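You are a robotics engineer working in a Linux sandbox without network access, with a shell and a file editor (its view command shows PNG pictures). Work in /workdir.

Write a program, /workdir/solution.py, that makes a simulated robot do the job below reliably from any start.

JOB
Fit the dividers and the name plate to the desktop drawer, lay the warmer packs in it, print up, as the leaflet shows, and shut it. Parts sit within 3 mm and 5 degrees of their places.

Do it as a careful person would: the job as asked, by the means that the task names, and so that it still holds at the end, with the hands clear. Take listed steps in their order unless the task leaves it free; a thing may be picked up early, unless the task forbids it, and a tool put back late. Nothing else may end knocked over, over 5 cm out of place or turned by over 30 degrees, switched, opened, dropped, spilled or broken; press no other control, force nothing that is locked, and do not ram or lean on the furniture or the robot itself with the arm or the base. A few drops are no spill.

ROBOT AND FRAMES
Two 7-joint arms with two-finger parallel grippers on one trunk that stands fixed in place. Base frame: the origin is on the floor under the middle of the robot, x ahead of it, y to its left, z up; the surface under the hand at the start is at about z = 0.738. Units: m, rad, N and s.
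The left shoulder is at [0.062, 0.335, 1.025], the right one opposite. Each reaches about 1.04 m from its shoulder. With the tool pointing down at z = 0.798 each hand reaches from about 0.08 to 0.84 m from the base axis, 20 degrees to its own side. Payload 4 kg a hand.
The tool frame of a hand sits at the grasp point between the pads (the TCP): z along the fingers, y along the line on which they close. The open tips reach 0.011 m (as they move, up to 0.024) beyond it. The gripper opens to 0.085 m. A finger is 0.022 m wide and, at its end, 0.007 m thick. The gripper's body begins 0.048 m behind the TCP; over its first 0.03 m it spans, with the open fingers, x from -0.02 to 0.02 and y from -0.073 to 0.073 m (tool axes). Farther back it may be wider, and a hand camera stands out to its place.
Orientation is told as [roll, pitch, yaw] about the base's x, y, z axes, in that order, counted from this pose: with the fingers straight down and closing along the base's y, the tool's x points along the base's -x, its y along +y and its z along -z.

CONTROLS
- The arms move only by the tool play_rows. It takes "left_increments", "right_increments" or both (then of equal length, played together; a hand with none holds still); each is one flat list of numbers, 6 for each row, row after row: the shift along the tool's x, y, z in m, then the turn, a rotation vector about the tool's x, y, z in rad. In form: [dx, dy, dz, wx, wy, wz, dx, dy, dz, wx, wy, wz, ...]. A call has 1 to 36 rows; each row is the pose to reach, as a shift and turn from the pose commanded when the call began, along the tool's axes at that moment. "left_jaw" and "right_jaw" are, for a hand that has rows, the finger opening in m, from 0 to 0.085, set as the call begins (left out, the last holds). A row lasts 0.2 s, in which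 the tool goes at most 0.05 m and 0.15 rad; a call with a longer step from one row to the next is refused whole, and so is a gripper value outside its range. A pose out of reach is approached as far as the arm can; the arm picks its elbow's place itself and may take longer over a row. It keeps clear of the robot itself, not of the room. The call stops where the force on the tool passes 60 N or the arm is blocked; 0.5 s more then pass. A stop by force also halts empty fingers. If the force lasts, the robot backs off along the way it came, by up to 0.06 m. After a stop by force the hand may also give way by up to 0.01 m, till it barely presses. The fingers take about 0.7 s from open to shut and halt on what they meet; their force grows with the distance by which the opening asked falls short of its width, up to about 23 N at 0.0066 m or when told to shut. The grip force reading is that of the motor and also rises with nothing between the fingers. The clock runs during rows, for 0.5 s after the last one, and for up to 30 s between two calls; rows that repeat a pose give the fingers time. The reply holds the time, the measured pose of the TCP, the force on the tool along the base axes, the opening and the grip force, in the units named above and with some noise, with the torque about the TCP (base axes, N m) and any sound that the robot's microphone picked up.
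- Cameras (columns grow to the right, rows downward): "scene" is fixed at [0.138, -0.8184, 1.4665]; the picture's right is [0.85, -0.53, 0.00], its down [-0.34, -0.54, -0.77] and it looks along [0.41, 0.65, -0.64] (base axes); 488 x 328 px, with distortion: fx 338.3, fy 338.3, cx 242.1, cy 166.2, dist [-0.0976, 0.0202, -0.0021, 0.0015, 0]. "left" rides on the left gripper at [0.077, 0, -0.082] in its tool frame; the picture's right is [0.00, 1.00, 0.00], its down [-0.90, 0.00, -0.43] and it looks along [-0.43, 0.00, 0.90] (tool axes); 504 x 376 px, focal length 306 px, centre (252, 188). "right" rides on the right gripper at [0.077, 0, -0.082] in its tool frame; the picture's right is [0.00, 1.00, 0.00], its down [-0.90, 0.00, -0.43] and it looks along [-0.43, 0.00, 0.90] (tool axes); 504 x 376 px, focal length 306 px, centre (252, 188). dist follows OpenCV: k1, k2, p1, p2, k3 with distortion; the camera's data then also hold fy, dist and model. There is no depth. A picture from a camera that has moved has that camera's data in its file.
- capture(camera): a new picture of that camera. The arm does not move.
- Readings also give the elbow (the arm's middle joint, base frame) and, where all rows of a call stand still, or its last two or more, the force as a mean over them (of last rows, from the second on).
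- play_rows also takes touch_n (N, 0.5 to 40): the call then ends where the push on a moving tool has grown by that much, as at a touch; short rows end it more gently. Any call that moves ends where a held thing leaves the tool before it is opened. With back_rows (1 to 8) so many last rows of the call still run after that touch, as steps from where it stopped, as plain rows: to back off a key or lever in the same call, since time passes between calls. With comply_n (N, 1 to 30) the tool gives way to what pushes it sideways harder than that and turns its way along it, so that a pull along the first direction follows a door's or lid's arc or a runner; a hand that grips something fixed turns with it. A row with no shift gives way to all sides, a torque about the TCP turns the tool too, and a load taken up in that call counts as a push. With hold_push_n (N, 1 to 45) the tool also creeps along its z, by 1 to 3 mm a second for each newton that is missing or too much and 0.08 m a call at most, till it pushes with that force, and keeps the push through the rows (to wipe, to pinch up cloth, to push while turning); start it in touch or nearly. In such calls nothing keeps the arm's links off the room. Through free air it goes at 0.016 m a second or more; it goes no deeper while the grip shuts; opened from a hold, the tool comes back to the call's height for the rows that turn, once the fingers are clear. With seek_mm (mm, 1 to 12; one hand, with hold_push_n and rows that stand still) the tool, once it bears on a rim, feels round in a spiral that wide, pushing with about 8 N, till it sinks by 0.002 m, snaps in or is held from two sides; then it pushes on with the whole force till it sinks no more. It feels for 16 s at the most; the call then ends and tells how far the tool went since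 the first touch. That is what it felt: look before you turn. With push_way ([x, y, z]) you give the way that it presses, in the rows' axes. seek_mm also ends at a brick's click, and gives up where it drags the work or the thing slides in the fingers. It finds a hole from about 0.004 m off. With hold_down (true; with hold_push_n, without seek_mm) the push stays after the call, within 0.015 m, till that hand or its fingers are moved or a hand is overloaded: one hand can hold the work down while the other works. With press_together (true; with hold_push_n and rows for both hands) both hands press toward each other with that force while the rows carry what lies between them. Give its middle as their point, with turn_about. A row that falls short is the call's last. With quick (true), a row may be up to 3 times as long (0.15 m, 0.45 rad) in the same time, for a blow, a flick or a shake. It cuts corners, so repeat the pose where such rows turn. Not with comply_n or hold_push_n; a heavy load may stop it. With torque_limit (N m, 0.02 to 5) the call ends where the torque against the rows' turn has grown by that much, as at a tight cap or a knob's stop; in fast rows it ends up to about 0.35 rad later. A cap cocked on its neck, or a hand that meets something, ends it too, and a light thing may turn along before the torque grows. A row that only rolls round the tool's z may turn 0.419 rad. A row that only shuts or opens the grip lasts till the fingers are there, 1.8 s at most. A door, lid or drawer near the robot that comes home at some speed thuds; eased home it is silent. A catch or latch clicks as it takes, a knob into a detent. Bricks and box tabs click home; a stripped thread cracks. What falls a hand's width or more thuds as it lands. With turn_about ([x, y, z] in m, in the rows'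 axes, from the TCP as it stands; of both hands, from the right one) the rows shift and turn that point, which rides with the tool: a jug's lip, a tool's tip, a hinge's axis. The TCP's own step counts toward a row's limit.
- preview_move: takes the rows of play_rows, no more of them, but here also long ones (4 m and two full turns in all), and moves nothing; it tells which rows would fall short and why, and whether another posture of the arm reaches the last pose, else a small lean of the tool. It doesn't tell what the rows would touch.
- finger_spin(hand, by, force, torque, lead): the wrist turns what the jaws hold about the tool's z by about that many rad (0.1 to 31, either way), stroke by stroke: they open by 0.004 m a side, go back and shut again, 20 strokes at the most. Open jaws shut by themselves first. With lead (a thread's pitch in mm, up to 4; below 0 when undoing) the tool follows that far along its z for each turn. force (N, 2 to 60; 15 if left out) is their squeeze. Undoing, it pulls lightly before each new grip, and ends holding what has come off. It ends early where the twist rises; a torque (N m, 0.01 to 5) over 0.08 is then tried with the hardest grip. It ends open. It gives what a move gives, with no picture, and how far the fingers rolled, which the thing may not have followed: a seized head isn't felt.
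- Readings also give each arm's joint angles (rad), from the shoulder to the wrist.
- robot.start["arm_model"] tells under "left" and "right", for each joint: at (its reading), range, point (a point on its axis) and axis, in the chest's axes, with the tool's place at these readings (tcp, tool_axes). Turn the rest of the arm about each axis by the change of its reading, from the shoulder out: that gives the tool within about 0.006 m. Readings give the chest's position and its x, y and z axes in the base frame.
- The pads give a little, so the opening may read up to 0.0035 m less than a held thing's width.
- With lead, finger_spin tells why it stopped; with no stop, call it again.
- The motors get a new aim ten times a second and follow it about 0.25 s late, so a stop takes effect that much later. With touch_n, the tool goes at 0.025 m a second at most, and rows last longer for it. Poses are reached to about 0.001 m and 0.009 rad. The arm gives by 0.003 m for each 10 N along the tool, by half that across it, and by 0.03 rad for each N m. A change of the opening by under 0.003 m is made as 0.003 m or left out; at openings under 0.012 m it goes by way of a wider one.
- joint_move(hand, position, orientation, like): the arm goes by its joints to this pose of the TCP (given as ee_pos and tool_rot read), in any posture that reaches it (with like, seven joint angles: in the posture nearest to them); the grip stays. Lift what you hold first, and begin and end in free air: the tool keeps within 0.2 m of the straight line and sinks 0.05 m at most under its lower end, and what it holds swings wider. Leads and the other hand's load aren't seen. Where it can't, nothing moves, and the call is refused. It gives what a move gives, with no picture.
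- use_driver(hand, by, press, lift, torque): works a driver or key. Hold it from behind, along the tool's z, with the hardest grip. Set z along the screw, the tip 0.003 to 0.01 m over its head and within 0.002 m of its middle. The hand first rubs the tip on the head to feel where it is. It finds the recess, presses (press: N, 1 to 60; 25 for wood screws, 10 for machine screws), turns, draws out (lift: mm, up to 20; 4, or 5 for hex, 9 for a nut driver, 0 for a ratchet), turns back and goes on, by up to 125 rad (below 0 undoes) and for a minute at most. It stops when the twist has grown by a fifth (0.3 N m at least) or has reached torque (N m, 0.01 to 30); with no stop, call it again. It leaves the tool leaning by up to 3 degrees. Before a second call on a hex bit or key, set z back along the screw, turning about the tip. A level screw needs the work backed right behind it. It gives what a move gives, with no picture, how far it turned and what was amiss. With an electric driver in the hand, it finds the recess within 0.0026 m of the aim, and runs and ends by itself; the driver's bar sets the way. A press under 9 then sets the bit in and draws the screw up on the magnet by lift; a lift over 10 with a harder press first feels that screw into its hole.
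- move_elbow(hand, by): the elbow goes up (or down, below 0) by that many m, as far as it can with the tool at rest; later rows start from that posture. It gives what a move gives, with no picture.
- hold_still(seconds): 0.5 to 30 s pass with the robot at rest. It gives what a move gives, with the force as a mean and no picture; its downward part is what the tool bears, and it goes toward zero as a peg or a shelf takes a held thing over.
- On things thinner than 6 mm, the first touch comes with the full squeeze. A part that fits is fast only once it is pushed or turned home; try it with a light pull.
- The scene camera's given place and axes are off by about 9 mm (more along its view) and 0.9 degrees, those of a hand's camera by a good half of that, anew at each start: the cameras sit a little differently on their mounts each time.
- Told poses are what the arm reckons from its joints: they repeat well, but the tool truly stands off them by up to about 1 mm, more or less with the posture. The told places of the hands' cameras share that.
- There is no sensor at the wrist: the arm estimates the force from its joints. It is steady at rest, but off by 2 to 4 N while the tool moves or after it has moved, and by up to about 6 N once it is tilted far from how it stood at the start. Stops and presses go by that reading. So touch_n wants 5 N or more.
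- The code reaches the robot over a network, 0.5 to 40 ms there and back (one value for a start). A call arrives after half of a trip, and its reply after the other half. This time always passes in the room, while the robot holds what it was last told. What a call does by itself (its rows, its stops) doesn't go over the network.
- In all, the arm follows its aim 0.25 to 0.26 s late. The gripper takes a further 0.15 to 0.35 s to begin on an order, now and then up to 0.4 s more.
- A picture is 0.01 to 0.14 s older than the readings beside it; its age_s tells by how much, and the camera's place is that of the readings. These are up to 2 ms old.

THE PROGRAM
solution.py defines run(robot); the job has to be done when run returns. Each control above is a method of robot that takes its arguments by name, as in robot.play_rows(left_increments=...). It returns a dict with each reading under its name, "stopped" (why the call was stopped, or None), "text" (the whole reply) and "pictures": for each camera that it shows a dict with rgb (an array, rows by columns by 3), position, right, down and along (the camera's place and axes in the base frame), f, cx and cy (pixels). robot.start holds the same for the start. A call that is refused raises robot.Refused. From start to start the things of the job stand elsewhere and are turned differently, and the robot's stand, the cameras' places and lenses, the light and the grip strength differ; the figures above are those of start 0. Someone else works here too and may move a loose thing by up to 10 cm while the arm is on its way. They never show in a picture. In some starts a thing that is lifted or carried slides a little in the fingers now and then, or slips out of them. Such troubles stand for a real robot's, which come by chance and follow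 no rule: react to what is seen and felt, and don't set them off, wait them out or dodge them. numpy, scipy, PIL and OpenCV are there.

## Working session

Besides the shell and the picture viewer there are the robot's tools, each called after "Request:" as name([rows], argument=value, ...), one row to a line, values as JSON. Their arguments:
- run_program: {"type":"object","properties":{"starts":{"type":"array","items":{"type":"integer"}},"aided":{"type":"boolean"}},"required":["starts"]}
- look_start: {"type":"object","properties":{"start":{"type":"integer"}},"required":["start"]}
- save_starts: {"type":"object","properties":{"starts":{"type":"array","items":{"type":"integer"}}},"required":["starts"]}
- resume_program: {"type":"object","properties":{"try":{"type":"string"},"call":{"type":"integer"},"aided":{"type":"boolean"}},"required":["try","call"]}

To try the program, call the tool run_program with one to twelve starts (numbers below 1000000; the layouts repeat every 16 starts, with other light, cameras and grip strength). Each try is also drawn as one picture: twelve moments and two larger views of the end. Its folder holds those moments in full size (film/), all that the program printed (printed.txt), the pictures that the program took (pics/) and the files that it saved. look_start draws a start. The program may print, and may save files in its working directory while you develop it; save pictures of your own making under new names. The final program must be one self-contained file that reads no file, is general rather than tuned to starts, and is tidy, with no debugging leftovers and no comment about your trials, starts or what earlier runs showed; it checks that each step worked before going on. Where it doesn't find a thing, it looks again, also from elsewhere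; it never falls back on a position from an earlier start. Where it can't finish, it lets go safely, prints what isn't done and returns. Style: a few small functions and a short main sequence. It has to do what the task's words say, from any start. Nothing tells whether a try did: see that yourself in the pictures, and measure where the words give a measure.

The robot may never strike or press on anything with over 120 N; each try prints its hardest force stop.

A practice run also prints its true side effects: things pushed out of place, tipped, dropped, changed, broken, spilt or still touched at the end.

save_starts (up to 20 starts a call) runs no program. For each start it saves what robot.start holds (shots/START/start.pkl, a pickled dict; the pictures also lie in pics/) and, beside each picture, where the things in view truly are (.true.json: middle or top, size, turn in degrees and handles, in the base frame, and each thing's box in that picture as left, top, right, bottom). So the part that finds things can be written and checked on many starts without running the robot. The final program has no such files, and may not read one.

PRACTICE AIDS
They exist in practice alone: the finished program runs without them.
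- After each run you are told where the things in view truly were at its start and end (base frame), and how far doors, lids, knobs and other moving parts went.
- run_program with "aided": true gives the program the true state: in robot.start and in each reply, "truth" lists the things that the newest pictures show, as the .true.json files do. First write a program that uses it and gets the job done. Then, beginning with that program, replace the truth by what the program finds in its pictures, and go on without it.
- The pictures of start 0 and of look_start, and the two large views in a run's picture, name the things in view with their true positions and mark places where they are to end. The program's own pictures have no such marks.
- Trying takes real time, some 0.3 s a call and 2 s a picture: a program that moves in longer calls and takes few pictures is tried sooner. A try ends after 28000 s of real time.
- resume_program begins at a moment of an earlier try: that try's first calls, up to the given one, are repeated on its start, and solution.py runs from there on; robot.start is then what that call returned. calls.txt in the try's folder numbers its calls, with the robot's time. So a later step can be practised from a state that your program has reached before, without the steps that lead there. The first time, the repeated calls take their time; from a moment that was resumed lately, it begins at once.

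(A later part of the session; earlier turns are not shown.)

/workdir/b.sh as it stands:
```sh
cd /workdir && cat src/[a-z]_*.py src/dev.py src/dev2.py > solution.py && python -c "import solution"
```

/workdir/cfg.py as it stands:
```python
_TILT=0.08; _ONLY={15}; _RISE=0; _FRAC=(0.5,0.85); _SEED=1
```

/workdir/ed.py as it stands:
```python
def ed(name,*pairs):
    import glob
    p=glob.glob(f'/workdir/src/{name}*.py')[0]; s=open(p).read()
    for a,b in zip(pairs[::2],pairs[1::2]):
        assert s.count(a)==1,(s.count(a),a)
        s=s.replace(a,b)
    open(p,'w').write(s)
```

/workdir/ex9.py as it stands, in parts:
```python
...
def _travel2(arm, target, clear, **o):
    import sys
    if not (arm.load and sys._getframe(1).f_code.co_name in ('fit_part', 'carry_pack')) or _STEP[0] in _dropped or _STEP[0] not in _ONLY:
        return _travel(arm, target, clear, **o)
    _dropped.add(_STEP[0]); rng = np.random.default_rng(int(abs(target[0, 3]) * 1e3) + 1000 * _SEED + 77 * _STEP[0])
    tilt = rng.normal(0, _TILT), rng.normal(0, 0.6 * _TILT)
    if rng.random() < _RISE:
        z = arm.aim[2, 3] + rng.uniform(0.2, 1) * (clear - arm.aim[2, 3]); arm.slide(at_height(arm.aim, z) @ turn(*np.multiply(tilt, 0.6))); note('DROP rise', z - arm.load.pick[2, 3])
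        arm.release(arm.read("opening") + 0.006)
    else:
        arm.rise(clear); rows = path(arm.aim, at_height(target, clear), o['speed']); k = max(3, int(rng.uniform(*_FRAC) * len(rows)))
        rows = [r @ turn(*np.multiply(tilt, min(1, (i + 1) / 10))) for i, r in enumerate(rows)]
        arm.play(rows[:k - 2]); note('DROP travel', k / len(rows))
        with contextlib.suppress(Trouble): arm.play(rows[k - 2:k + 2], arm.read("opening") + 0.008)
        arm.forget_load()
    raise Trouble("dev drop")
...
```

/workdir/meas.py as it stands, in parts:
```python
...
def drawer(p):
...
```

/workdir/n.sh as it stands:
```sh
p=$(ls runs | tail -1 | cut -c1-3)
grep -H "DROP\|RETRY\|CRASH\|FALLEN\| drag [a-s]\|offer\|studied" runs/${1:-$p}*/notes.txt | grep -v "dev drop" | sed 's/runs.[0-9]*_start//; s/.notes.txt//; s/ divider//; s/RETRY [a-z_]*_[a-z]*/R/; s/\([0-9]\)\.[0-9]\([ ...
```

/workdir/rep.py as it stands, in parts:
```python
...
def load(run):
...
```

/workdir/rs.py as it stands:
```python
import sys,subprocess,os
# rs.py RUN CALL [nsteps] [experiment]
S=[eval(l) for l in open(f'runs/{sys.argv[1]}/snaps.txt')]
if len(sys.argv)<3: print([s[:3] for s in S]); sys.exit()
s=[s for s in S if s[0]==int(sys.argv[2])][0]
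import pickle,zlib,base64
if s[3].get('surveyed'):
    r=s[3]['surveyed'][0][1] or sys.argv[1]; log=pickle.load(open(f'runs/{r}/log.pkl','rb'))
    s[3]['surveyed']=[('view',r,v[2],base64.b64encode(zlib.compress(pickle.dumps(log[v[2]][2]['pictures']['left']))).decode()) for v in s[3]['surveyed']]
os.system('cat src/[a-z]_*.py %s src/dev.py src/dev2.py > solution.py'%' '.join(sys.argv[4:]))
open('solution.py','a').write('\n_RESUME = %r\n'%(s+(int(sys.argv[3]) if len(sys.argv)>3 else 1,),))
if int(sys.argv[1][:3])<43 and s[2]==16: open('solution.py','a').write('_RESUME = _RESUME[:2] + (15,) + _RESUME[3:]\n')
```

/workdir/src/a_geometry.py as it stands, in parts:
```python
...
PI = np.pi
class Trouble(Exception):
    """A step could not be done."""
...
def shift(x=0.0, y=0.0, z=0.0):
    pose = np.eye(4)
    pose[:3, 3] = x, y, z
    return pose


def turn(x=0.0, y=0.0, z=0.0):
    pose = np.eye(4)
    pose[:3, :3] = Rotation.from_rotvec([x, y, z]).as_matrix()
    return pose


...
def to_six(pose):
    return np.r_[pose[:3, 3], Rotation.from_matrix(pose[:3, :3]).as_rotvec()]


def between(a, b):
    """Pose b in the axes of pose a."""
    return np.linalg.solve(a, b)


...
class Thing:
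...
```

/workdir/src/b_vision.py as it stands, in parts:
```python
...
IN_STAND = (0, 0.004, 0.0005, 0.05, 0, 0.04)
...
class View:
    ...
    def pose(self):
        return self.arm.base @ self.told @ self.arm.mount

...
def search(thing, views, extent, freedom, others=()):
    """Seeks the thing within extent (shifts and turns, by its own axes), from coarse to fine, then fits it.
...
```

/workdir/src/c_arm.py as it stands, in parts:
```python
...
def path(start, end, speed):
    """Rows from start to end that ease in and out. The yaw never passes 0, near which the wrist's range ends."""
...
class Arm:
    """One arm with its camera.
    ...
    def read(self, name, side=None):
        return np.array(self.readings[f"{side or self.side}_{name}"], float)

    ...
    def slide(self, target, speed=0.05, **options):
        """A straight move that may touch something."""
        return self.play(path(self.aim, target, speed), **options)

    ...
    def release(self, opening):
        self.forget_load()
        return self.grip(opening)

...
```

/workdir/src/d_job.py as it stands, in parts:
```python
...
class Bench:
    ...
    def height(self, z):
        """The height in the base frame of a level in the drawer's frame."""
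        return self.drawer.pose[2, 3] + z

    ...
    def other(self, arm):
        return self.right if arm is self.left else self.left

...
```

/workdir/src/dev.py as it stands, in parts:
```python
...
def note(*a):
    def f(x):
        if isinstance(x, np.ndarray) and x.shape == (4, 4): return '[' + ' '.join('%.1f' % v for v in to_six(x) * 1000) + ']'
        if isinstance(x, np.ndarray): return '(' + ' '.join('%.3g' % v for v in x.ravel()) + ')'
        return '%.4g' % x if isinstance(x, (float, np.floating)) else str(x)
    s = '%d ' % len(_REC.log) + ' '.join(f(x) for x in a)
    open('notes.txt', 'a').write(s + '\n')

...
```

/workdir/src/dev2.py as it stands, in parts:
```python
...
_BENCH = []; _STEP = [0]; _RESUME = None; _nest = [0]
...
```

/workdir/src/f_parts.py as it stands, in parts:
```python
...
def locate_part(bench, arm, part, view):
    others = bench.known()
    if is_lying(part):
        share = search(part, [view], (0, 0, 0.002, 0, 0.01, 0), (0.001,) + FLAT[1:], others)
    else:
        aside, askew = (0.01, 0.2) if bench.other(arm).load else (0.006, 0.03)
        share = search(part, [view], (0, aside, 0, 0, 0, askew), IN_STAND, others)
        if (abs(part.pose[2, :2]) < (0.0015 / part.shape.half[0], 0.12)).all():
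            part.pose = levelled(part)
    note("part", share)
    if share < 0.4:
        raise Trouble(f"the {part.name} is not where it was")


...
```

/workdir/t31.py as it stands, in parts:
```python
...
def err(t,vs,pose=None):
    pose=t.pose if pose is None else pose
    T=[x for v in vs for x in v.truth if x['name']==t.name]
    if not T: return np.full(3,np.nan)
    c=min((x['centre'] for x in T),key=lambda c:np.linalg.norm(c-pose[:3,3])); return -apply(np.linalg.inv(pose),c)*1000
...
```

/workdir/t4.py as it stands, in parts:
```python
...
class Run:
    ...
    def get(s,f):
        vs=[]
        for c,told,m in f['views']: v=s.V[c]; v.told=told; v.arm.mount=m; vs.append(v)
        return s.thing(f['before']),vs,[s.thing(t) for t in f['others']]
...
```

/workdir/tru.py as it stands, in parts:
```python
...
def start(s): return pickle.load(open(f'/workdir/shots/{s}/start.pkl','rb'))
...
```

View /workdir/runs/046_start68/film.png

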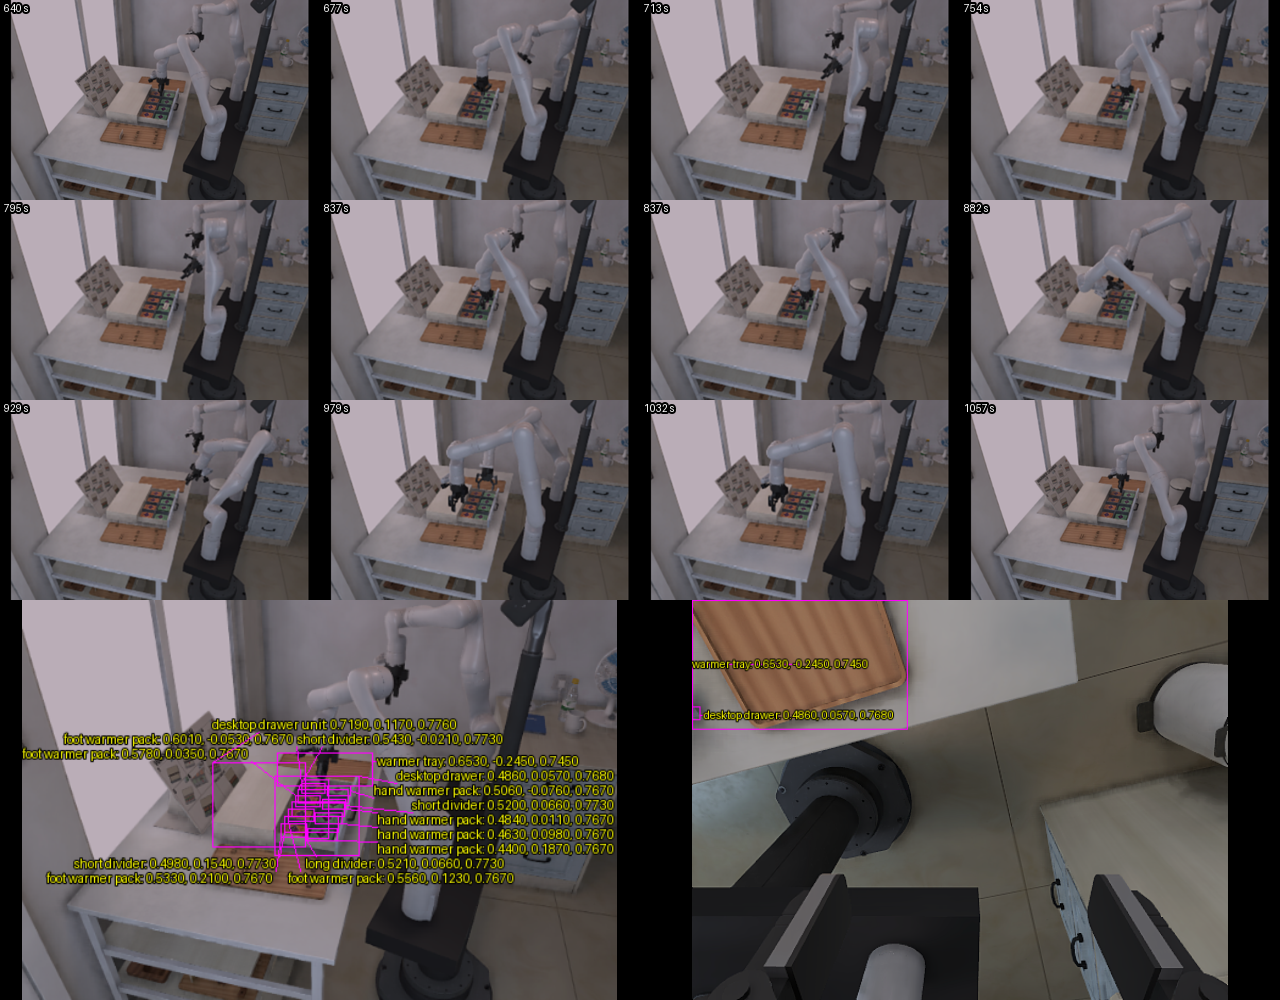

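```bash
cd /workdir && cat t73.py | head -30; cat t80.py | head -40; echo "_TILT=0.08; _ONLY={15}; _RISE=0; _FRAC=(0.5,0.85); _SEED=2" > cfg.py; python rs.py 040_start68 386 4 ex9.py cfg.py
```

```text
from t31 import *
import sys
ims=[]
for a in sys.argv[1:]:
    r,ks=a.split(':'); R=Run(r)
    for k in ks.split(','):
        k=min(R.V,key=lambda c:abs(c-int(k))); v=R.V[k]; ims.append(draw(v,[],1)); print(r,k,v.stack.split('>')[-6:-2],[(t['name'][:5],t['centre'],t['yaw'],t['tilt']) for t in v.truth or [] if t.get('tilt',0)>3])
while len(ims)%3: ims.append(ims[0]*0)
cv2.imwrite('my/d1.png',np.vstack([np.hstack(ims[i:i+3]) for i in range(0,len(ims),3)]))
from t61 import *
import sys,time
from multiprocessing import Pool
def bench_at(r,step):
    log,arms,V=ld(r); b=Bench.__new__(Bench); b.left,b.right=arms['left'],arms['right']
    s=[s for s in snaps(r) if s[2]==step and s[1]=='step'][0]
    dec2(s[3],b,{v.call:v for v in V})
    b.left.readings.update(s[4]); b.right.readings=b.left.readings
    return b
def one(k):
    rng=np.random.default_rng(k); r='040_start%d'%(67+k//4%12); b=bench_at(r,16); part=b.waiting.pop(0)
    seat=PACK_SEATS[rng.choice([0,1,4,5,6,7])]
    while True:
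        part.pose=b.drawer.pose@seat.pose@shift(rng.uniform(-.025,.025),rng.uniform(-.02,.02),.0116)@turn(z=rng.uniform(-PI,PI))@turn(x=rng.choice([1,-1])*PI/2)
        if not inside(apply(part.pose,PLATE.points),b.obstacles()): break
    out=[]
    try:
        g=plan_grasp(b.left,part,[],b.obstacles())
        if not g:
            tool,move,op=plan_drag(b,b.left,part,[]); out.append('drag %.0f/%.2f'%(1e3*gap(move@part.pose,part.pose),heading(move))); part.pose=move@part.pose
            g=plan_grasp(b.left,part,[],b.obstacles())
        out.append('w%.0f sp%.0f'%(g.width*1e3,(g.opening-g.width)*1e3))
        b.left.load=g; b.left.readings['left_opening']=g.width
        p=plan_handover(b,b.left,b.right,both_ways(b,PLATE_SEAT)); out.append('offer')
    except Trouble as e: out.append(str(e))
    return k,out
if __name__=='__main__':
    for x in Pool(2).imap(one,range(0,48,2),2): print(*x,flush=True)
```

Request:
resume_program(try="040_start68", call=386, aided=true)

```text
start 68: the program ran to its end; ended at 1230 s after 243 calls; force stops 0; side effects: none; picture: runs/047_start68/film.png
truly, at the start (base frame, m): long divider middle [0.541, 0.336, 0.762], turned 17.0 degrees; short divider middle [0.454, 0.347, 0.762], turned 17.0 degrees; short divider middle [0.444, 0.38, 0.762], turned 17.0 degrees; short divider middle [0.434, 0.414, 0.762], turned 17.0 degrees; name plate middle [0.583, 0.442, 0.764], turned -73.0 degrees; foot warmer pack middle [0.508, -0.24, 0.756], turned -71.0 degrees; foot warmer pack middle [0.62, -0.299, 0.756], turned -72.0 degrees; foot warmer pack middle [0.709, -0.274, 0.756], turned 109.0 degrees; foot warmer pack middle [0.773, -0.165, 0.756], turned -70.0 degrees; hand warmer pack middle [0.532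, -0.324, 0.756], turned -78.0 degrees; hand warmer pack middle [0.596, -0.215, 0.756], turned 104.0 degrees; hand warmer pack middle [0.685, -0.19, 0.756], turned -77.0 degrees; hand warmer pack middle [0.797, -0.249, 0.756], turned -76.0 degrees; desktop drawer middle [0.503, 0.062, 0.768], slid to 0.1827 (shut 0.0, open 0.2); warmer tray middle [0.653, -0.245, 0.745], turned -74.0 degrees; desktop drawer unit middle [0.719, 0.117, 0.776], turned -76.0 degrees
truly, at the end (base frame, m): name plate middle [0.631, -0.029, 0.784], turned 104.0 degrees; divider tray middle [0.524, 0.394, 0.749], turned -74.0 degrees; warmer tray middle [0.653, -0.245, 0.745], turned -74.0 degrees
truly, parts that move: desktop drawer slides from 0 (shut) to 200 (open) mm: 182.7 at the start, -0 to 199.9 on the way, 0 at the end
```

```bash
cd /workdir && sh n.sh; ls runs | tail -1
```

```text
68:23 DROP travel 0.6
68:45 FALLEN name plate 0.9966 [-38 40 20 1571 -3 -3]
68:62 offer [499 -0 957 449 -3 -0] (0.101 0.686 0.044 1 -1.35 1 0.864)
68:66 R the name plate is not where it was
68:94 FALLEN name plate 0.9915 [-40 41 21 1571 -13 -13]
68:102 R it slipped out of the fingers
68:126 FALLEN name plate 0.9779 [-41 42 21 1570 -26 -26]
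68:143 offer [500 -0 956 447 4 3] (0.271 0.698 0.307 1.81 -1.44 1.35 0.885)
68:201 studied 1 [-46 39 10 14 -0 -72]
68:201 drag hand warmer pack [-46 39 10 14 -0 -72] [-48 45 10 14 -0 0]
047_start68
```

```bash
cd /workdir && cut -c1-170 runs/047_start68/notes.txt | awk '$1>=45 && $1<=150' | grep -v "measure drawer\|opening 0\|LAID"; python t73.py 047_start68:63,65,144
```

```text
45 way up (2.52 2.16)
45 FALLEN name plate 0.9966 [-38.5 40.8 20.9 1571.3 -3.8 -3.8]
48 part 0.9949
48 located name plate [-0.4 0.2 0.1 0.0 -1.8 -0.2] (0 0 0) 0.05
50 part 0.9846
50 located name plate [0.1 0.1 0.1 -0.1 -3.2 0.0] (0 0 0) 0.05
53 grip 0.036 (25.5) (-0.1 -0.8 6.8) [1.0 0.6 5.5 -4.4 5.2 -1.7]
62 offer [499.3 -0.4 957.6 449.8 -3.3 -0.9] (0.101 0.686 0.044 1.8 -1.35 1.2 0.864)
64 part 0.7882
64 located name plate [-0.1 -8.0 -0.0 -17.3 -2.0 219.4] (0.44 -0.31 0) 0.017
66 part 0
66 RETRY fit_part the name plate is not where it was
88 change 1.581
94 way up (2.56 2.21)
94 FALLEN name plate 0.9915 [-40.4 41.3 21.0 1571.8 -13.6 -13.4]
97 part 0.9899
97 located name plate [-0.6 0.2 -0.1 -0.1 -2.6 -0.2] (0 0 0) 0.05
99 part 0.9846
99 located name plate [-0.2 0.1 0.3 -0.1 -3.1 0.0] (0 0 0) 0.05
102 RETRY fit_part it slipped out of the fingers
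120 change 1.599
126 way up (2.56 2.2)
126 FALLEN name plate 0.9779 [-41.9 42.3 21.0 1570.2 -26.2 -26.1]
129 part 1
129 located name plate [-0.4 0.0 0.2 -0.0 -1.9 0.1] (-0 -0 -0) 0.05
131 part 0.9773
131 located name plate [-0.1 0.1 -0.1 0.1 -0.9 0.0] (-0 -0 -0) 0.05
133 touch [0.4 -0.1 4.4 -4.7 1.8 -0.1] (-0.8 -1.3 3.8)
135 grip 0.036 (25.4) (-0.2 -0.4 4.2) [-0.1 0.3 2.1 -3.7 -0.2 1.9]
143 offer [500.2 -0.3 956.8 447.8 4.0 3.8] (0.271 0.698 0.307 1.81 -1.44 1.35 0.885)
145 part 0.8529
145 located name plate [-0.1 -7.9 0.0 -9.8 -0.5 221.8] (0.44 -0.31 0) 0.017
147 part 0.8286
147 located name plate [-0.0 8.2 -0.0 -36.7 3.7 -199.6] (0.44 0 0) 0.011
149 part 0.6707
149 located name plate [0.1 -1.5 -0.0 14.7 -1.0 -102.6] (0.4 -0.25 0) 0.017
047_start68 63 ['pick_part', 'hand_over', 'take', 'close_in'] [('name ', [0.496, -0.002, 0.956], 0.0, 24)]
047_start68 65 ['pick_part', 'hand_over', 'take', 'close_in'] [('name ', [0.496, -0.002, 0.956], 0.0, 24)]
047_start68 144 ['pick_part', 'hand_over', 'take', 'close_in'] [('name ', [0.5, 0.0, 0.957], 0.0, 26)]
```

View /workdir/my/d1.png

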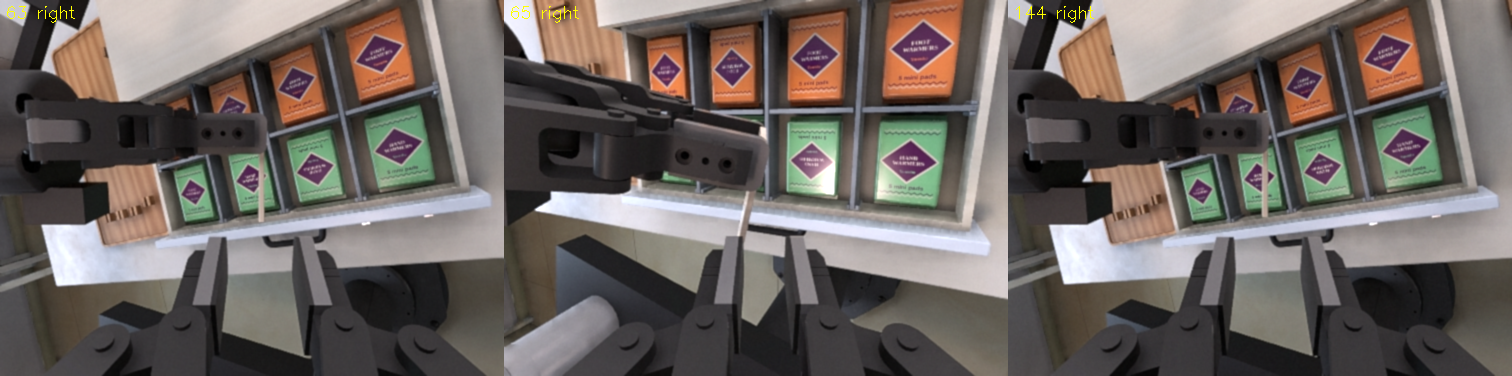

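```bash
cd /workdir && cat t31.py; cat t61.py | head -40
```

```text
from t4 import *
import os
from multiprocessing import Pool
def err(t,vs,pose=None):
    pose=t.pose if pose is None else pose
    T=[x for v in vs for x in v.truth if x['name']==t.name]
    if not T: return np.full(3,np.nan)
    c=min((x['centre'] for x in T),key=lambda c:np.linalg.norm(c-pose[:3,3])); return -apply(np.linalg.inv(pose),c)*1000
def one(r):
    R=Run(r); out=[]
    for f in R.fits:
        t,vs,o=R.get(f)
        if f['by']=='locate_in_stand' and f['args'][0][0]>0:
            s=search(t,vs,(0,0.006,0,0,0,0.03),(0,)+IN_STAND[1:],o); align_ends(t,vs,0.012,o); k='stand'
        elif f['by']=='insert' and len(vs)==2:
            s=search(t,vs,(0,0,0.01,0,0.15,0),(0,)+IN_HAND[1:],o); align_ends(t,vs,0.01,o); s=fit(t,vs,IN_HAND,o,(1.5,)); k='hand'
        else: continue
        out.append((k,t.name,r,f['at'],err(t,vs,f['before'][2]),err(t,vs,f['after']),err(t,vs),s))
    return out
if __name__=='__main__':
  A=sum(Pool(2).map(one,[r for r in sorted(os.listdir('runs')) if r[:3] in('019','020')]),[])
  for key in sorted({a[:2] for a in A}):
    B=[a for a in A if a[:2]==key]; print(key,len(B),*['\n  %s mean %s sd %s max %s'%(n,np.nanmean([b[i] for b in B],0),np.nanstd([b[i] for b in B],0),np.nanmax([abs(b[i]) for b in B],0)) for n,i in (('prior',4),('old',5),('new',6))])
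    for b in B:
        if abs(b[6]).max()>2.2: print('    ',*b[2:])
# find_change candidates on all recorded cases
from t57 import *
from t58 import errs
def dec2(x,old,VV):
    if isinstance(x, list): return [dec2(v,None,VV) for v in x]
    if isinstance(x, dict):
        for k, v in x.items(): setattr(old, k, dec2(v, getattr(old, k, None),VV))
        return old
    if isinstance(x,tuple) and x[0]=='view': return VV.get(x[2]) if x[1] is None else None
    if isinstance(x,tuple) and x[0]=='grasp': return None
    return dec(x)
def realcases(lo='029'):
    out=[]
    for r in sorted(os.listdir('runs')):
        if r[:3]>=lo and os.path.exists(f'runs/{r}/snaps.txt'):
            out+=[(r,s[0],'real') for s in snaps(r) if s[1]=='step' and s[3].get('loose') and s[3]['loose'][2]!='PACK' and s[3].get('surveyed') and s[3]['surveyed'][0][1] is None]
    return out
@functools.lru_cache(1)
def ld(r): return load(r)
def rcase(c):
    log,arms,V=ld(c[0]); b=Bench.__new__(Bench); b.left,b.right=arms['left'],arms['right']
    dec2([s for s in snaps(c[0]) if s[0]==c[1] and s[1]=='step'][0][3],b,{v.call:v for v in V})
    S=[v for v in V if 'survey' in v.stack and v.call>c[1]][:3]; part=b.loose
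    for v in S: v.__dict__.pop('edges',None)
    K=[t.pose[:3,3] for t in b.known() if t.name==part.name]+[np.zeros(3)]
    T=[t for v in S for t in v.truth if t['name']==part.name]
    T=max(T,key=lambda t:np.linalg.norm(np.subtract(K,t['centre']),axis=1).min())
    return b,part,b.surveyed,S,None,T
def one(ic):
    i,c=ic
    try: bench,part,E,views,C,T=(rcase if len(c)==3 else case)(c)
    except ValueError: return None
    known=bench.known(); finds=[]; half=part.shape.half
    for v,e in zip(views,E): v.keep_changes(e,bench.height(0))
    G=[Thing(part.name,part.shape,part.pose)]
    for flat, floor in itertools.product((True, False), (TABLE_Z + 0.003, 0, WALL_TOP / 2, WALL_TOP)):
        found = Thing(part.name, part.shape, bench.drawer.pose @ shift(0.04, 0.15, floor + half[2 - flat]) @ turn(x=flat * PI / 2))
        search(found, views, (0.24, 0, 0.4, 0, 1.8, 0) if flat else (0.24, 0.4, 0, 0, 0, 1.8), FIXED); G.append(found)
    for found in G:
        search(found, views, (0.6*half[0],0.012,0.012,0.9,0.02/half[0],0.02/half[0]), TUMBLED)
```

```bash
cd /workdir && sh b.sh && cat > t83.py <<'E'
# hand-over locate: near search against wide search
from t31 import *
def one(r):
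    try: R=Run(r)
    except Exception as e: return []
    out=[]
    for f in R.fits:
        if f['by']=='locate_part' and f['args'][0][-1]==0.2:
            t,vs,o=R.get(f); p=t.pose.copy(); res=[]
            for ext in ((0,0.004,0,0,0,0.04),(0,0.01,0,0,0,0.2)):
                t.pose=p; s=search(t,vs,ext,IN_STAND,o); d=to_six(between(p,t.pose))
                res.append('%.2f y%5.1f yaw%5.0f e%s'%(s,d[1]*1e3,d[5]*1e3,np.round(err(t,vs)[1]) if vs[0].truth else ''))
            out.append(' '.join([r,str(f['at']),t.name[:5],' | '.join(res)]))
    return out
if __name__=='__main__':
    rs=[r for r in sorted(os.listdir('runs')) if r[:3]>='033' and os.path.exists(f'runs/{r}/notes.txt') and 'offer' in open(f'runs/{r}/notes.txt').read()]
    for o in Pool(2).imap(one,rs):
        for l in o:
            a,b=l.split('|'); 
            if abs(float(a.split('yaw')[1].split()[0])-float(b.split('yaw')[1].split()[0]))>15 or abs(float(a.split(' y')[1].split()[0])-float(b.split(' y')[1].split()[0]))>1: print(l)
        print(len(o),end=' ')
E
OMP_NUM_THREADS=1 timeout 550 python t83.py
```

```text
6 6 2 2 037_start52 378 name  0.36 y -1.5 yaw  -24 e9.0 | 0.38 y  1.3 yaw -119 e11.0
1 2 5 2 2 041_start56 246 name  0.82 y -4.5 yaw    4 e3.0 | 0.92 y -7.0 yaw   20 e0.0
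2 2 2 2 2 2 047_start68 64 name  0.95 y -1.1 yaw    0 e1.0 | 0.79 y -8.0 yaw  218 e-6.0
047_start68 66 name  0.65 y  7.0 yaw  -97 e1.0 | 0.84 y  7.4 yaw -153 e1.0
047_start68 145 name  0.93 y  1.4 yaw    7 e1.0 | 0.86 y -7.9 yaw  221 e-8.0
047_start68 147 name  0.59 y  6.9 yaw  -68 e-1.0 | 0.81 y  8.2 yaw -203 e-0.0
047_start68 149 name  0.54 y  2.2 yaw   27 e2.0 | 0.70 y -1.6 yaw -108 e-2.0
047_start68 151 name  0.70 y  1.7 yaw   79 e-0.0 | 0.50 y -8.1 yaw  243 e-9.0
047_start68 153 name  0.34 y  9.2 yaw  -39 e1.0 | 0.64 y  8.1 yaw -145 e-0.0
8 
```

```bash
cd /workdir && python - <<'E'
from ed import ed
ed('f_','''        aside, askew = (0.01, 0.2) if bench.other(arm).load else (0.006, 0.03)
        share = search(part, [view], (0, aside, 0, 0, 0, askew), IN_STAND, others)
''','''        askew = Thing(part.name, part.shape, part.pose)
        share = search(part, [view], (0, 0.006, 0, 0, 0, 0.03), IN_STAND, others)
        if bench.other(arm).load and (better := search(askew, [view], (0, 0.01, 0, 0, 0, 0.2), IN_STAND, others)) > share:
            share, part.pose = better, askew.pose
''')
s=open('ex9.py').read().replace('1000 * _SEED','round(1000 * _SEED)'); open('ex9.py','w').write(s)
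E
echo "_TILT=0.08; _ONLY={15}; _RISE=0; _FRAC=(0.5,0.85); _SEED=1.077" > cfg.py; python rs.py 040_start68 386 4 ex9.py cfg.py
```

```text
(no output)
```

Request:
resume_program(try="040_start68", call=386, aided=true)

```text
start 68: the program ran to its end; ended at 1004 s after 153 calls; force stops 0; side effects: none; picture: runs/048_start68/film.png
truly, at the start (base frame, m): long divider middle [0.541, 0.336, 0.762], turned 17.0 degrees; short divider middle [0.454, 0.347, 0.762], turned 17.0 degrees; short divider middle [0.444, 0.38, 0.762], turned 17.0 degrees; short divider middle [0.434, 0.414, 0.762], turned 17.0 degrees; name plate middle [0.583, 0.442, 0.764], turned -73.0 degrees; foot warmer pack middle [0.508, -0.24, 0.756], turned -71.0 degrees; foot warmer pack middle [0.62, -0.299, 0.756], turned -72.0 degrees; foot warmer pack middle [0.709, -0.274, 0.756], turned 109.0 degrees; foot warmer pack middle [0.773, -0.165, 0.756], turned -70.0 degrees; hand warmer pack middle [0.532, -0.324, 0.756], turned -78.0 degrees; hand warmer pack middle [0.596, -0.215, 0.756], turned 104.0 degrees; hand warmer pack middle [0.685, -0.19, 0.756], turned -77.0 degrees; hand warmer pack middle [0.797, -0.249, 0.756], turned -76.0 degrees; desktop drawer middle [0.503, 0.062, 0.768], slid to 0.1827 (shut 0.0, open 0.2); warmer tray middle [0.653, -0.245, 0.745], turned -74.0 degrees; desktop drawer unit middle [0.719, 0.117, 0.776], turned -76.0 degrees
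truly, at the end (base frame, m): name plate middle [0.631, -0.03, 0.784], turned -76.0 degrees; divider tray middle [0.524, 0.394, 0.749], turned -74.0 degrees; warmer tray middle [0.653, -0.245, 0.745], turned -74.0 degrees
truly, parts that move: desktop drawer slides from 0 (shut) to 200 (open) mm: 182.7 at the start, -0 to 199.9 on the way, 0 at the end
```

```bash
cd /workdir && sh n.sh; ls runs | tail -1
```

```text
68:23 DROP travel 0.6
68:45 FALLEN name plate 0.9768 [-46 38 21 -1563 177 -177]
68:62 offer [439 -100 956 -273 470 -2055] (1.72 0.609 0.855 2.35 -0.276 -0.623 1.2)
68:112 studied 1 [-47 39 9 13 -3 -6]
68:112 drag hand warmer pack [-47 39 9 13 -3 -6] [-48 45 9 13 -3 0]
048_start68
```

```bash
cd /workdir && cat > ex11.py <<'E'

# dev only: drops the plate on its end into a gap
_travel = Arm.travel; _dropped = set()
def _travel2(arm, target, clear, **o):
    import sys
    if not (arm.load and sys._getframe(1).f_code.co_name == 'fit_part') or _dropped:
        return _travel(arm, target, clear, **o)
    _dropped.add(1); b = _BENCH[0]; hold = arm.load.hold
    tools = [b.drawer.pose @ shift(*_AT) @ turn(z=_YAW) @ turn(y=-_PITCH) @ turn(z=f) @ hold for f in (0, PI)]
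    tool = max(tools, key=lambda t: t[2, 0])
    _travel(arm, shift(z=0.08) @ tool, b.height(0.2), speed=0.12); arm.slide(tool, 0.025, touch_n=12)
    note('DROP end'); arm.release(0.012); arm.slide(shift(z=0.12) @ arm.aim)
    raise Trouble("dev drop")
Arm.travel = _travel2
E
echo "_AT=(-0.0485,0.171,0.075); _YAW=0; _PITCH=1.3" > cfg.py; python rs.py 040_start68 386 4 ex11.py cfg.py
```

```text
(no output)
```

Request:
resume_program(try="040_start68", call=386, aided=true)

```text
start 68: the program ran to its end; ended at 889 s after 121 calls; force stops 0; side effects: none; picture: runs/049_start68/film.png
truly, at the start (base frame, m): long divider middle [0.541, 0.336, 0.762], turned 17.0 degrees; short divider middle [0.454, 0.347, 0.762], turned 17.0 degrees; short divider middle [0.444, 0.38, 0.762], turned 17.0 degrees; short divider middle [0.434, 0.414, 0.762], turned 17.0 degrees; name plate middle [0.583, 0.442, 0.764], turned -73.0 degrees; foot warmer pack middle [0.508, -0.24, 0.756], turned -71.0 degrees; foot warmer pack middle [0.62, -0.299, 0.756], turned -72.0 degrees; foot warmer pack middle [0.709, -0.274, 0.756], turned 109.0 degrees; foot warmer pack middle [0.773, -0.165, 0.756], turned -70.0 degrees; hand warmer pack middle [0.532, -0.324, 0.756], turned -78.0 degrees; hand warmer pack middle [0.596, -0.215, 0.756], turned 104.0 degrees; hand warmer pack middle [0.685, -0.19, 0.756], turned -77.0 degrees; hand warmer pack middle [0.797, -0.249, 0.756], turned -76.0 degrees; desktop drawer middle [0.503, 0.062, 0.768], slid to 0.1827 (shut 0.0, open 0.2); warmer tray middle [0.653, -0.245, 0.745], turned -74.0 degrees; desktop drawer unit middle [0.719, 0.117, 0.776], turned -76.0 degrees
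truly, at the end (base frame, m): name plate middle [0.631, -0.03, 0.784], turned -76.0 degrees; divider tray middle [0.524, 0.394, 0.749], turned -74.0 degrees; warmer tray middle [0.653, -0.245, 0.745], turned -74.0 degrees
truly, parts that move: desktop drawer slides from 0 (shut) to 200 (open) mm: 182.7 at the start, -0 to 199.9 on the way, 0 at the end
```

```bash
cd /workdir && sh n.sh; ls runs | tail -1
```

```text
68:32 R the left hand does not get to [0.401 0.214 0.957]
68:60 FALLEN name plate 0.9686 [152 349 7 5 4 1607]
049_start68
```

```bash
cd /workdir && echo "_AT=(0.0485,-0.080,0.08); _YAW=0; _PITCH=1.25" > cfg.py; python rs.py 040_start68 386 4 ex11.py cfg.py
```

```text
(no output)
```

Request:
resume_program(try="040_start68", call=386, aided=true)

```text
start 68: the program ran to its end; ended at 1174 s after 216 calls; force stops 0; side effects: none; picture: runs/050_start68/film.png
truly, at the start (base frame, m): long divider middle [0.541, 0.336, 0.762], turned 17.0 degrees; short divider middle [0.454, 0.347, 0.762], turned 17.0 degrees; short divider middle [0.444, 0.38, 0.762], turned 17.0 degrees; short divider middle [0.434, 0.414, 0.762], turned 17.0 degrees; name plate middle [0.583, 0.442, 0.764], turned -73.0 degrees; foot warmer pack middle [0.508, -0.24, 0.756], turned -71.0 degrees; foot warmer pack middle [0.62, -0.299, 0.756], turned -72.0 degrees; foot warmer pack middle [0.709, -0.274, 0.756], turned 109.0 degrees; foot warmer pack middle [0.773, -0.165, 0.756], turned -70.0 degrees; hand warmer pack middle [0.532, -0.324, 0.756], turned -78.0 degrees; hand warmer pack middle [0.596, -0.215, 0.756], turned 104.0 degrees; hand warmer pack middle [0.685, -0.19, 0.756], turned -77.0 degrees; hand warmer pack middle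 [0.797, -0.249, 0.756], turned -76.0 degrees; desktop drawer middle [0.503, 0.062, 0.768], slid to 0.1827 (shut 0.0, open 0.2); warmer tray middle [0.653, -0.245, 0.745], turned -74.0 degrees; desktop drawer unit middle [0.719, 0.117, 0.776], turned -76.0 degrees
truly, at the end (base frame, m): name plate middle [0.631, -0.029, 0.784], turned 104.0 degrees; divider tray middle [0.524, 0.394, 0.749], turned -74.0 degrees; warmer tray middle [0.653, -0.245, 0.745], turned -74.0 degrees
truly, parts that move: desktop drawer slides from 0 (shut) to 200 (open) mm: 182.7 at the start, -0 to 199.9 on the way, 0 at the end
```

```bash
cd /workdir && sh n.sh; ls runs | tail -1
```

```text
68:25 DROP end
68:49 FALLEN name plate 0.9701 [28 -79 30 -2221 8 2213]
68:57 R the name plate is the wrong way up
68:84 FALLEN name plate 0.9983 [-2 315 -10 -1569 -34 34]
68:89 R the name plate is not where it was
68:112 FALLEN name plate 0.9966 [-5 271 -9 -1571 30 -30]
68:129 offer [440 -99 956 -1 699 -3057] (-0.407 1.08 -1.29 2.03 -0.215 0.089 3.04)
68:158 RETRY insert
68:165 RETRY insert
050_start68
```

```bash
cd /workdir && cut -c1-170 runs/050_start68/notes.txt | awk '$1>=84 && $1<=180' | grep -v "measure drawer\|opening 0\|LAID"; python t73.py 050_start68:81,86,88,153,157,164
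```

```text
84 way up (2.27 2.6)
84 FALLEN name plate 0.9983 [-2.3 315.1 -10.0 -1569.7 -34.6 34.6]
87 part 0.9948
87 located name plate [-0.0 -0.1 -0.1 -0.0 -1.8 -0.0] (0 0 0) 0.074
89 part 0.2423
89 RETRY fit_part the name plate is not where it was
106 change 1.735
112 way up (2.24 2.58)
112 FALLEN name plate 0.9966 [-5.8 271.0 -9.8 -1571.0 30.8 -30.6]
115 part 1
115 located name plate [-0.1 -0.1 0.0 0.0 2.1 0.0] (-0 0 0) 0.05
117 part 1
117 located name plate [-0.2 -0.1 -0.3 0.1 -1.2 -0.0] (-0 0 0) 0.05
119 touch [-0.6 0.5 5.0 0.3 -2.9 2.0] (-0.4 -1.4 2.6)
121 grip 0.036 (25.2) (-1.9 -1.5 1.6) [0.3 0.4 2.4 0.3 -1.9 4.0]
129 offer [440.9 -99.7 956.5 -1.7 699.5 -3057.7] (-0.407 1.08 -1.29 2.03 -0.215 0.089 3.04)
131 part 1
131 located name plate [-0.0 -1.2 0.3 1.0 -0.0 -12.0] (0.43 0.31 0) 0.017
133 part 1
133 located name plate [0.0 0.2 0.3 -1.3 0.0 -1.8] (0.44 0.26 0) 0.017
136 grip 0.0028 (28) (-1.9 -3.5 -0.5) [0.1 0.0 0.5 1.8 1.4 -5.3]
155 side 0.8227 [0.4 -1.4 0.6 -3.8 -5.4 -4.3]
155 in hand 1 [-0.3 0.3 -0.0 -4.6 3.9 1.7]
158 entered 1 [0.2 -0.1 0.5 0.0 -58.5 -0.0] [0.2 0.5 -0.3 0.2 -3.1 1.8] (-1.3 -2.1 -0.7)
158 RETRY insert
162 side 0.8302 [-0.2 -1.0 0.5 -3.9 -5.3 -1.9]
162 in hand 0.9924 [-0.3 -0.0 -0.1 1.7 42.3 -0.5]
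165 entered 0 [0.0 0.0 14.7 0.0 -41.8 0.0] [0.5 -0.1 0.2 3.9 1.6 0.9] (-0.2 -1.8 1.6)
165 RETRY insert
169 side 0.8397 [-0.6 -0.9 0.2 -2.1 -4.2 0.3]
169 in hand 1 [-1.3 -0.4 -13.9 0.2 43.5 -2.0]
172 entered 0.9355 [-0.3 0.2 0.5 0.0 -24.8 0.0] [0.8 0.3 -0.1 -1.6 -3.7 1.4] (-2.9 -2.6 1.4)
173 down [-0.8 1.5 19.1 -1.6 -3.7 1.4] (-1.7 -2.3 1.5)
177 SEATED name plate 0.7461
050_start68 81 ['find_fallen', 'study_part', 'look_round', 'look_at'] [('name ', [0.441, 0.372, 0.748], -163.0, 90)]
050_start68 86 ['fit_part', 'pick_part', 'take', 'close_in'] [('name ', [0.441, 0.372, 0.748], -163.0, 90)]
050_start68 88 ['fit_part', 'pick_part', 'take', 'close_in'] [('name ', [0.449, 0.328, 0.748], -168.0, 90)]
050_start68 153 ['persist', 'w', 'fit_part', 'insert'] []
050_start68 157 ['w', 'fit_part', 'insert', 'look'] []
050_start68 164 ['w', 'fit_part', 'insert', 'look'] []
```

View /workdir/my/d1.png

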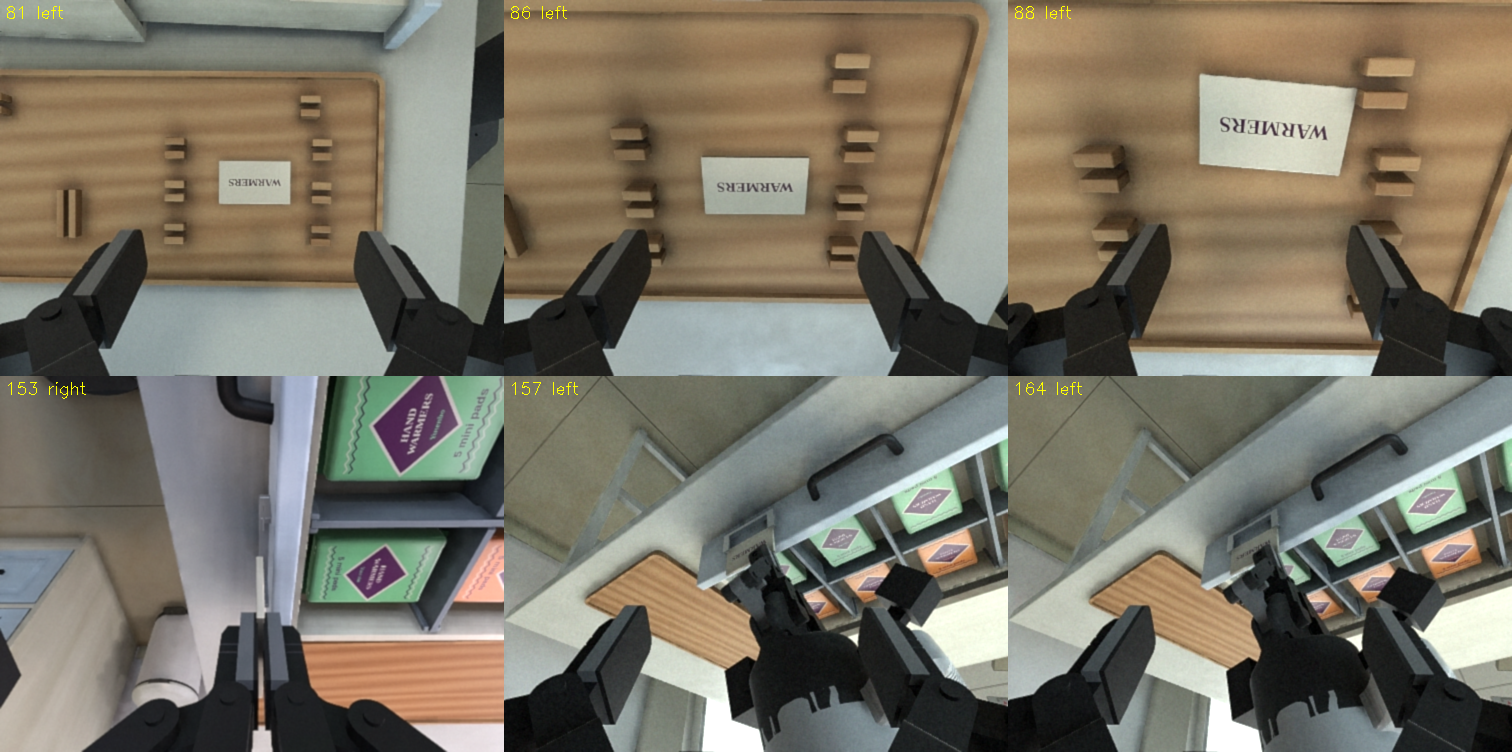

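```bash
cd /workdir && python - <<'E'
from ed import ed
ed('f_','''        hold, along = between(part.pose, arm.pose), along + 0.0008 * np.sign(slip[4])
''','''        if share > 0.6:
            hold, along = between(part.pose, arm.pose), along + 0.0008 * np.sign(slip[4])
''')
E
ls -t my | tail -40 | tr '\n' ' '; ls runs | head -8
```

```text
d1.png best.pkl pads.pkl cal.pkl finds2.pkl tr.pkl finds.pkl d2.png c6.png c5.png c4.png cases.pkl c3.png c2.png c1.png leaf.png b9.png b8.png b7.png b6.png b5.png b4.png b3.png b2.png b1.png a.png b.png d.png c.png all_right1.png all_right0.png all_left1.png all_left0.png all_scene1.png all_scene0.png 002_start1
003_start7
005_start4
006_start7
007_start7
008_start0
008_start15
008_start8
```

View /workdir/my/leaf.png

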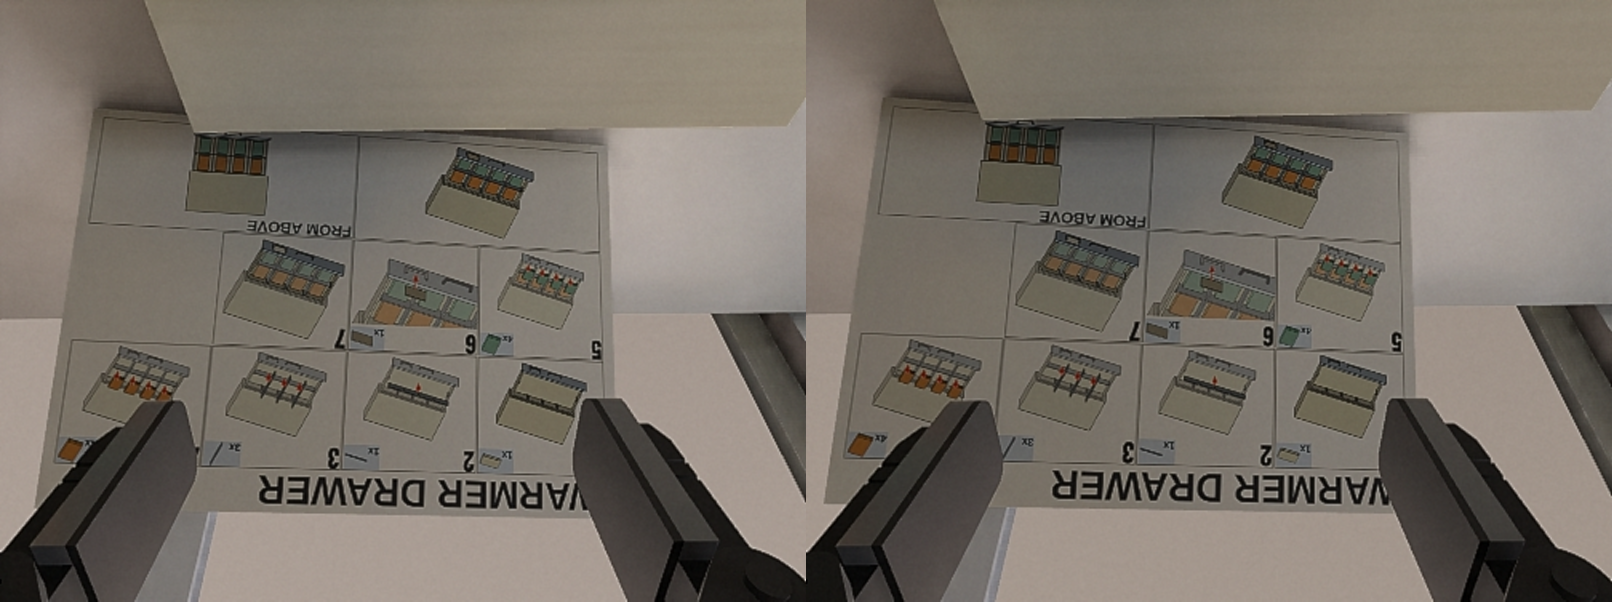

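```bash
cd /workdir && ls shots/3 shots/3/pics; python - <<'E'
import json,glob
print(open(glob.glob('/workdir/shots/3/pics/*scene*.true.json')[0]).read()[:100])
d=json.load(open(glob.glob('/workdir/shots/3/pics/*scene*.true.json')[0]))
d=d if isinstance(d,list) else d.get('things',d)
for t in d: print(t['name'],list(t.keys())) if 'pack' not in t['name'] and 'div' not in t['name'] else 0
E
```

```text
shots/3:
pics
start.pkl

shots/3/pics:
000_left.json
000_left.png
000_left.true.json
000_right.json
000_right.png
000_right.true.json
000_scene.json
000_scene.png
000_scene.true.json
{"time_s": 0.0, "things": [{"name": "long divider", "centre": [0.566, 0.344, 0.767], "size": [0.359,
name plate ['name', 'centre', 'size', 'yaw', 'tilt', 'foot_top_z', 'box']
desktop drawer ['name', 'centre', 'handles', 'moves', 'axis', 'now', 'shut_open', 'box']
warmer tray ['name', 'centre', 'size', 'yaw', 'tilt', 'foot_top_z', 'box']
```

```bash
cd /workdir && python - <<'E'
import pickle,json,cv2,numpy as np
ims=[]
for s in range(16):
    p=pickle.load(open(f'shots/{s}/start.pkl','rb'))['pictures']['scene']
    T=json.load(open(f'shots/{s}/pics/000_scene.true.json'))['things']
    d=[t for t in T if t['name']=='desktop drawer'][0]
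    ax=np.array(d['axis'],float); c=np.array(d['centre'])-ax*(d['now']+0.25)+[0,0,0.08]
    v=c-np.array(p['position']); x,y,z=[v@np.array(p[k]) for k in('right','down','along')]
    u,w=p['f']*x/z+p['cx'],p['f']*y/z+p['cy']
    im=cv2.getRectSubPix(np.asarray(p['rgb'],np.uint8),(90,90),(float(u),float(w)))
    ims.append(cv2.resize(im,None,fx=3,fy=3,interpolation=cv2.INTER_CUBIC)[:,:,::-1])
cv2.imwrite('my/leaves.png',np.vstack([np.hstack(ims[i:i+4]) for i in range(0,16,4)]))
E
```

```text
(no output)
```

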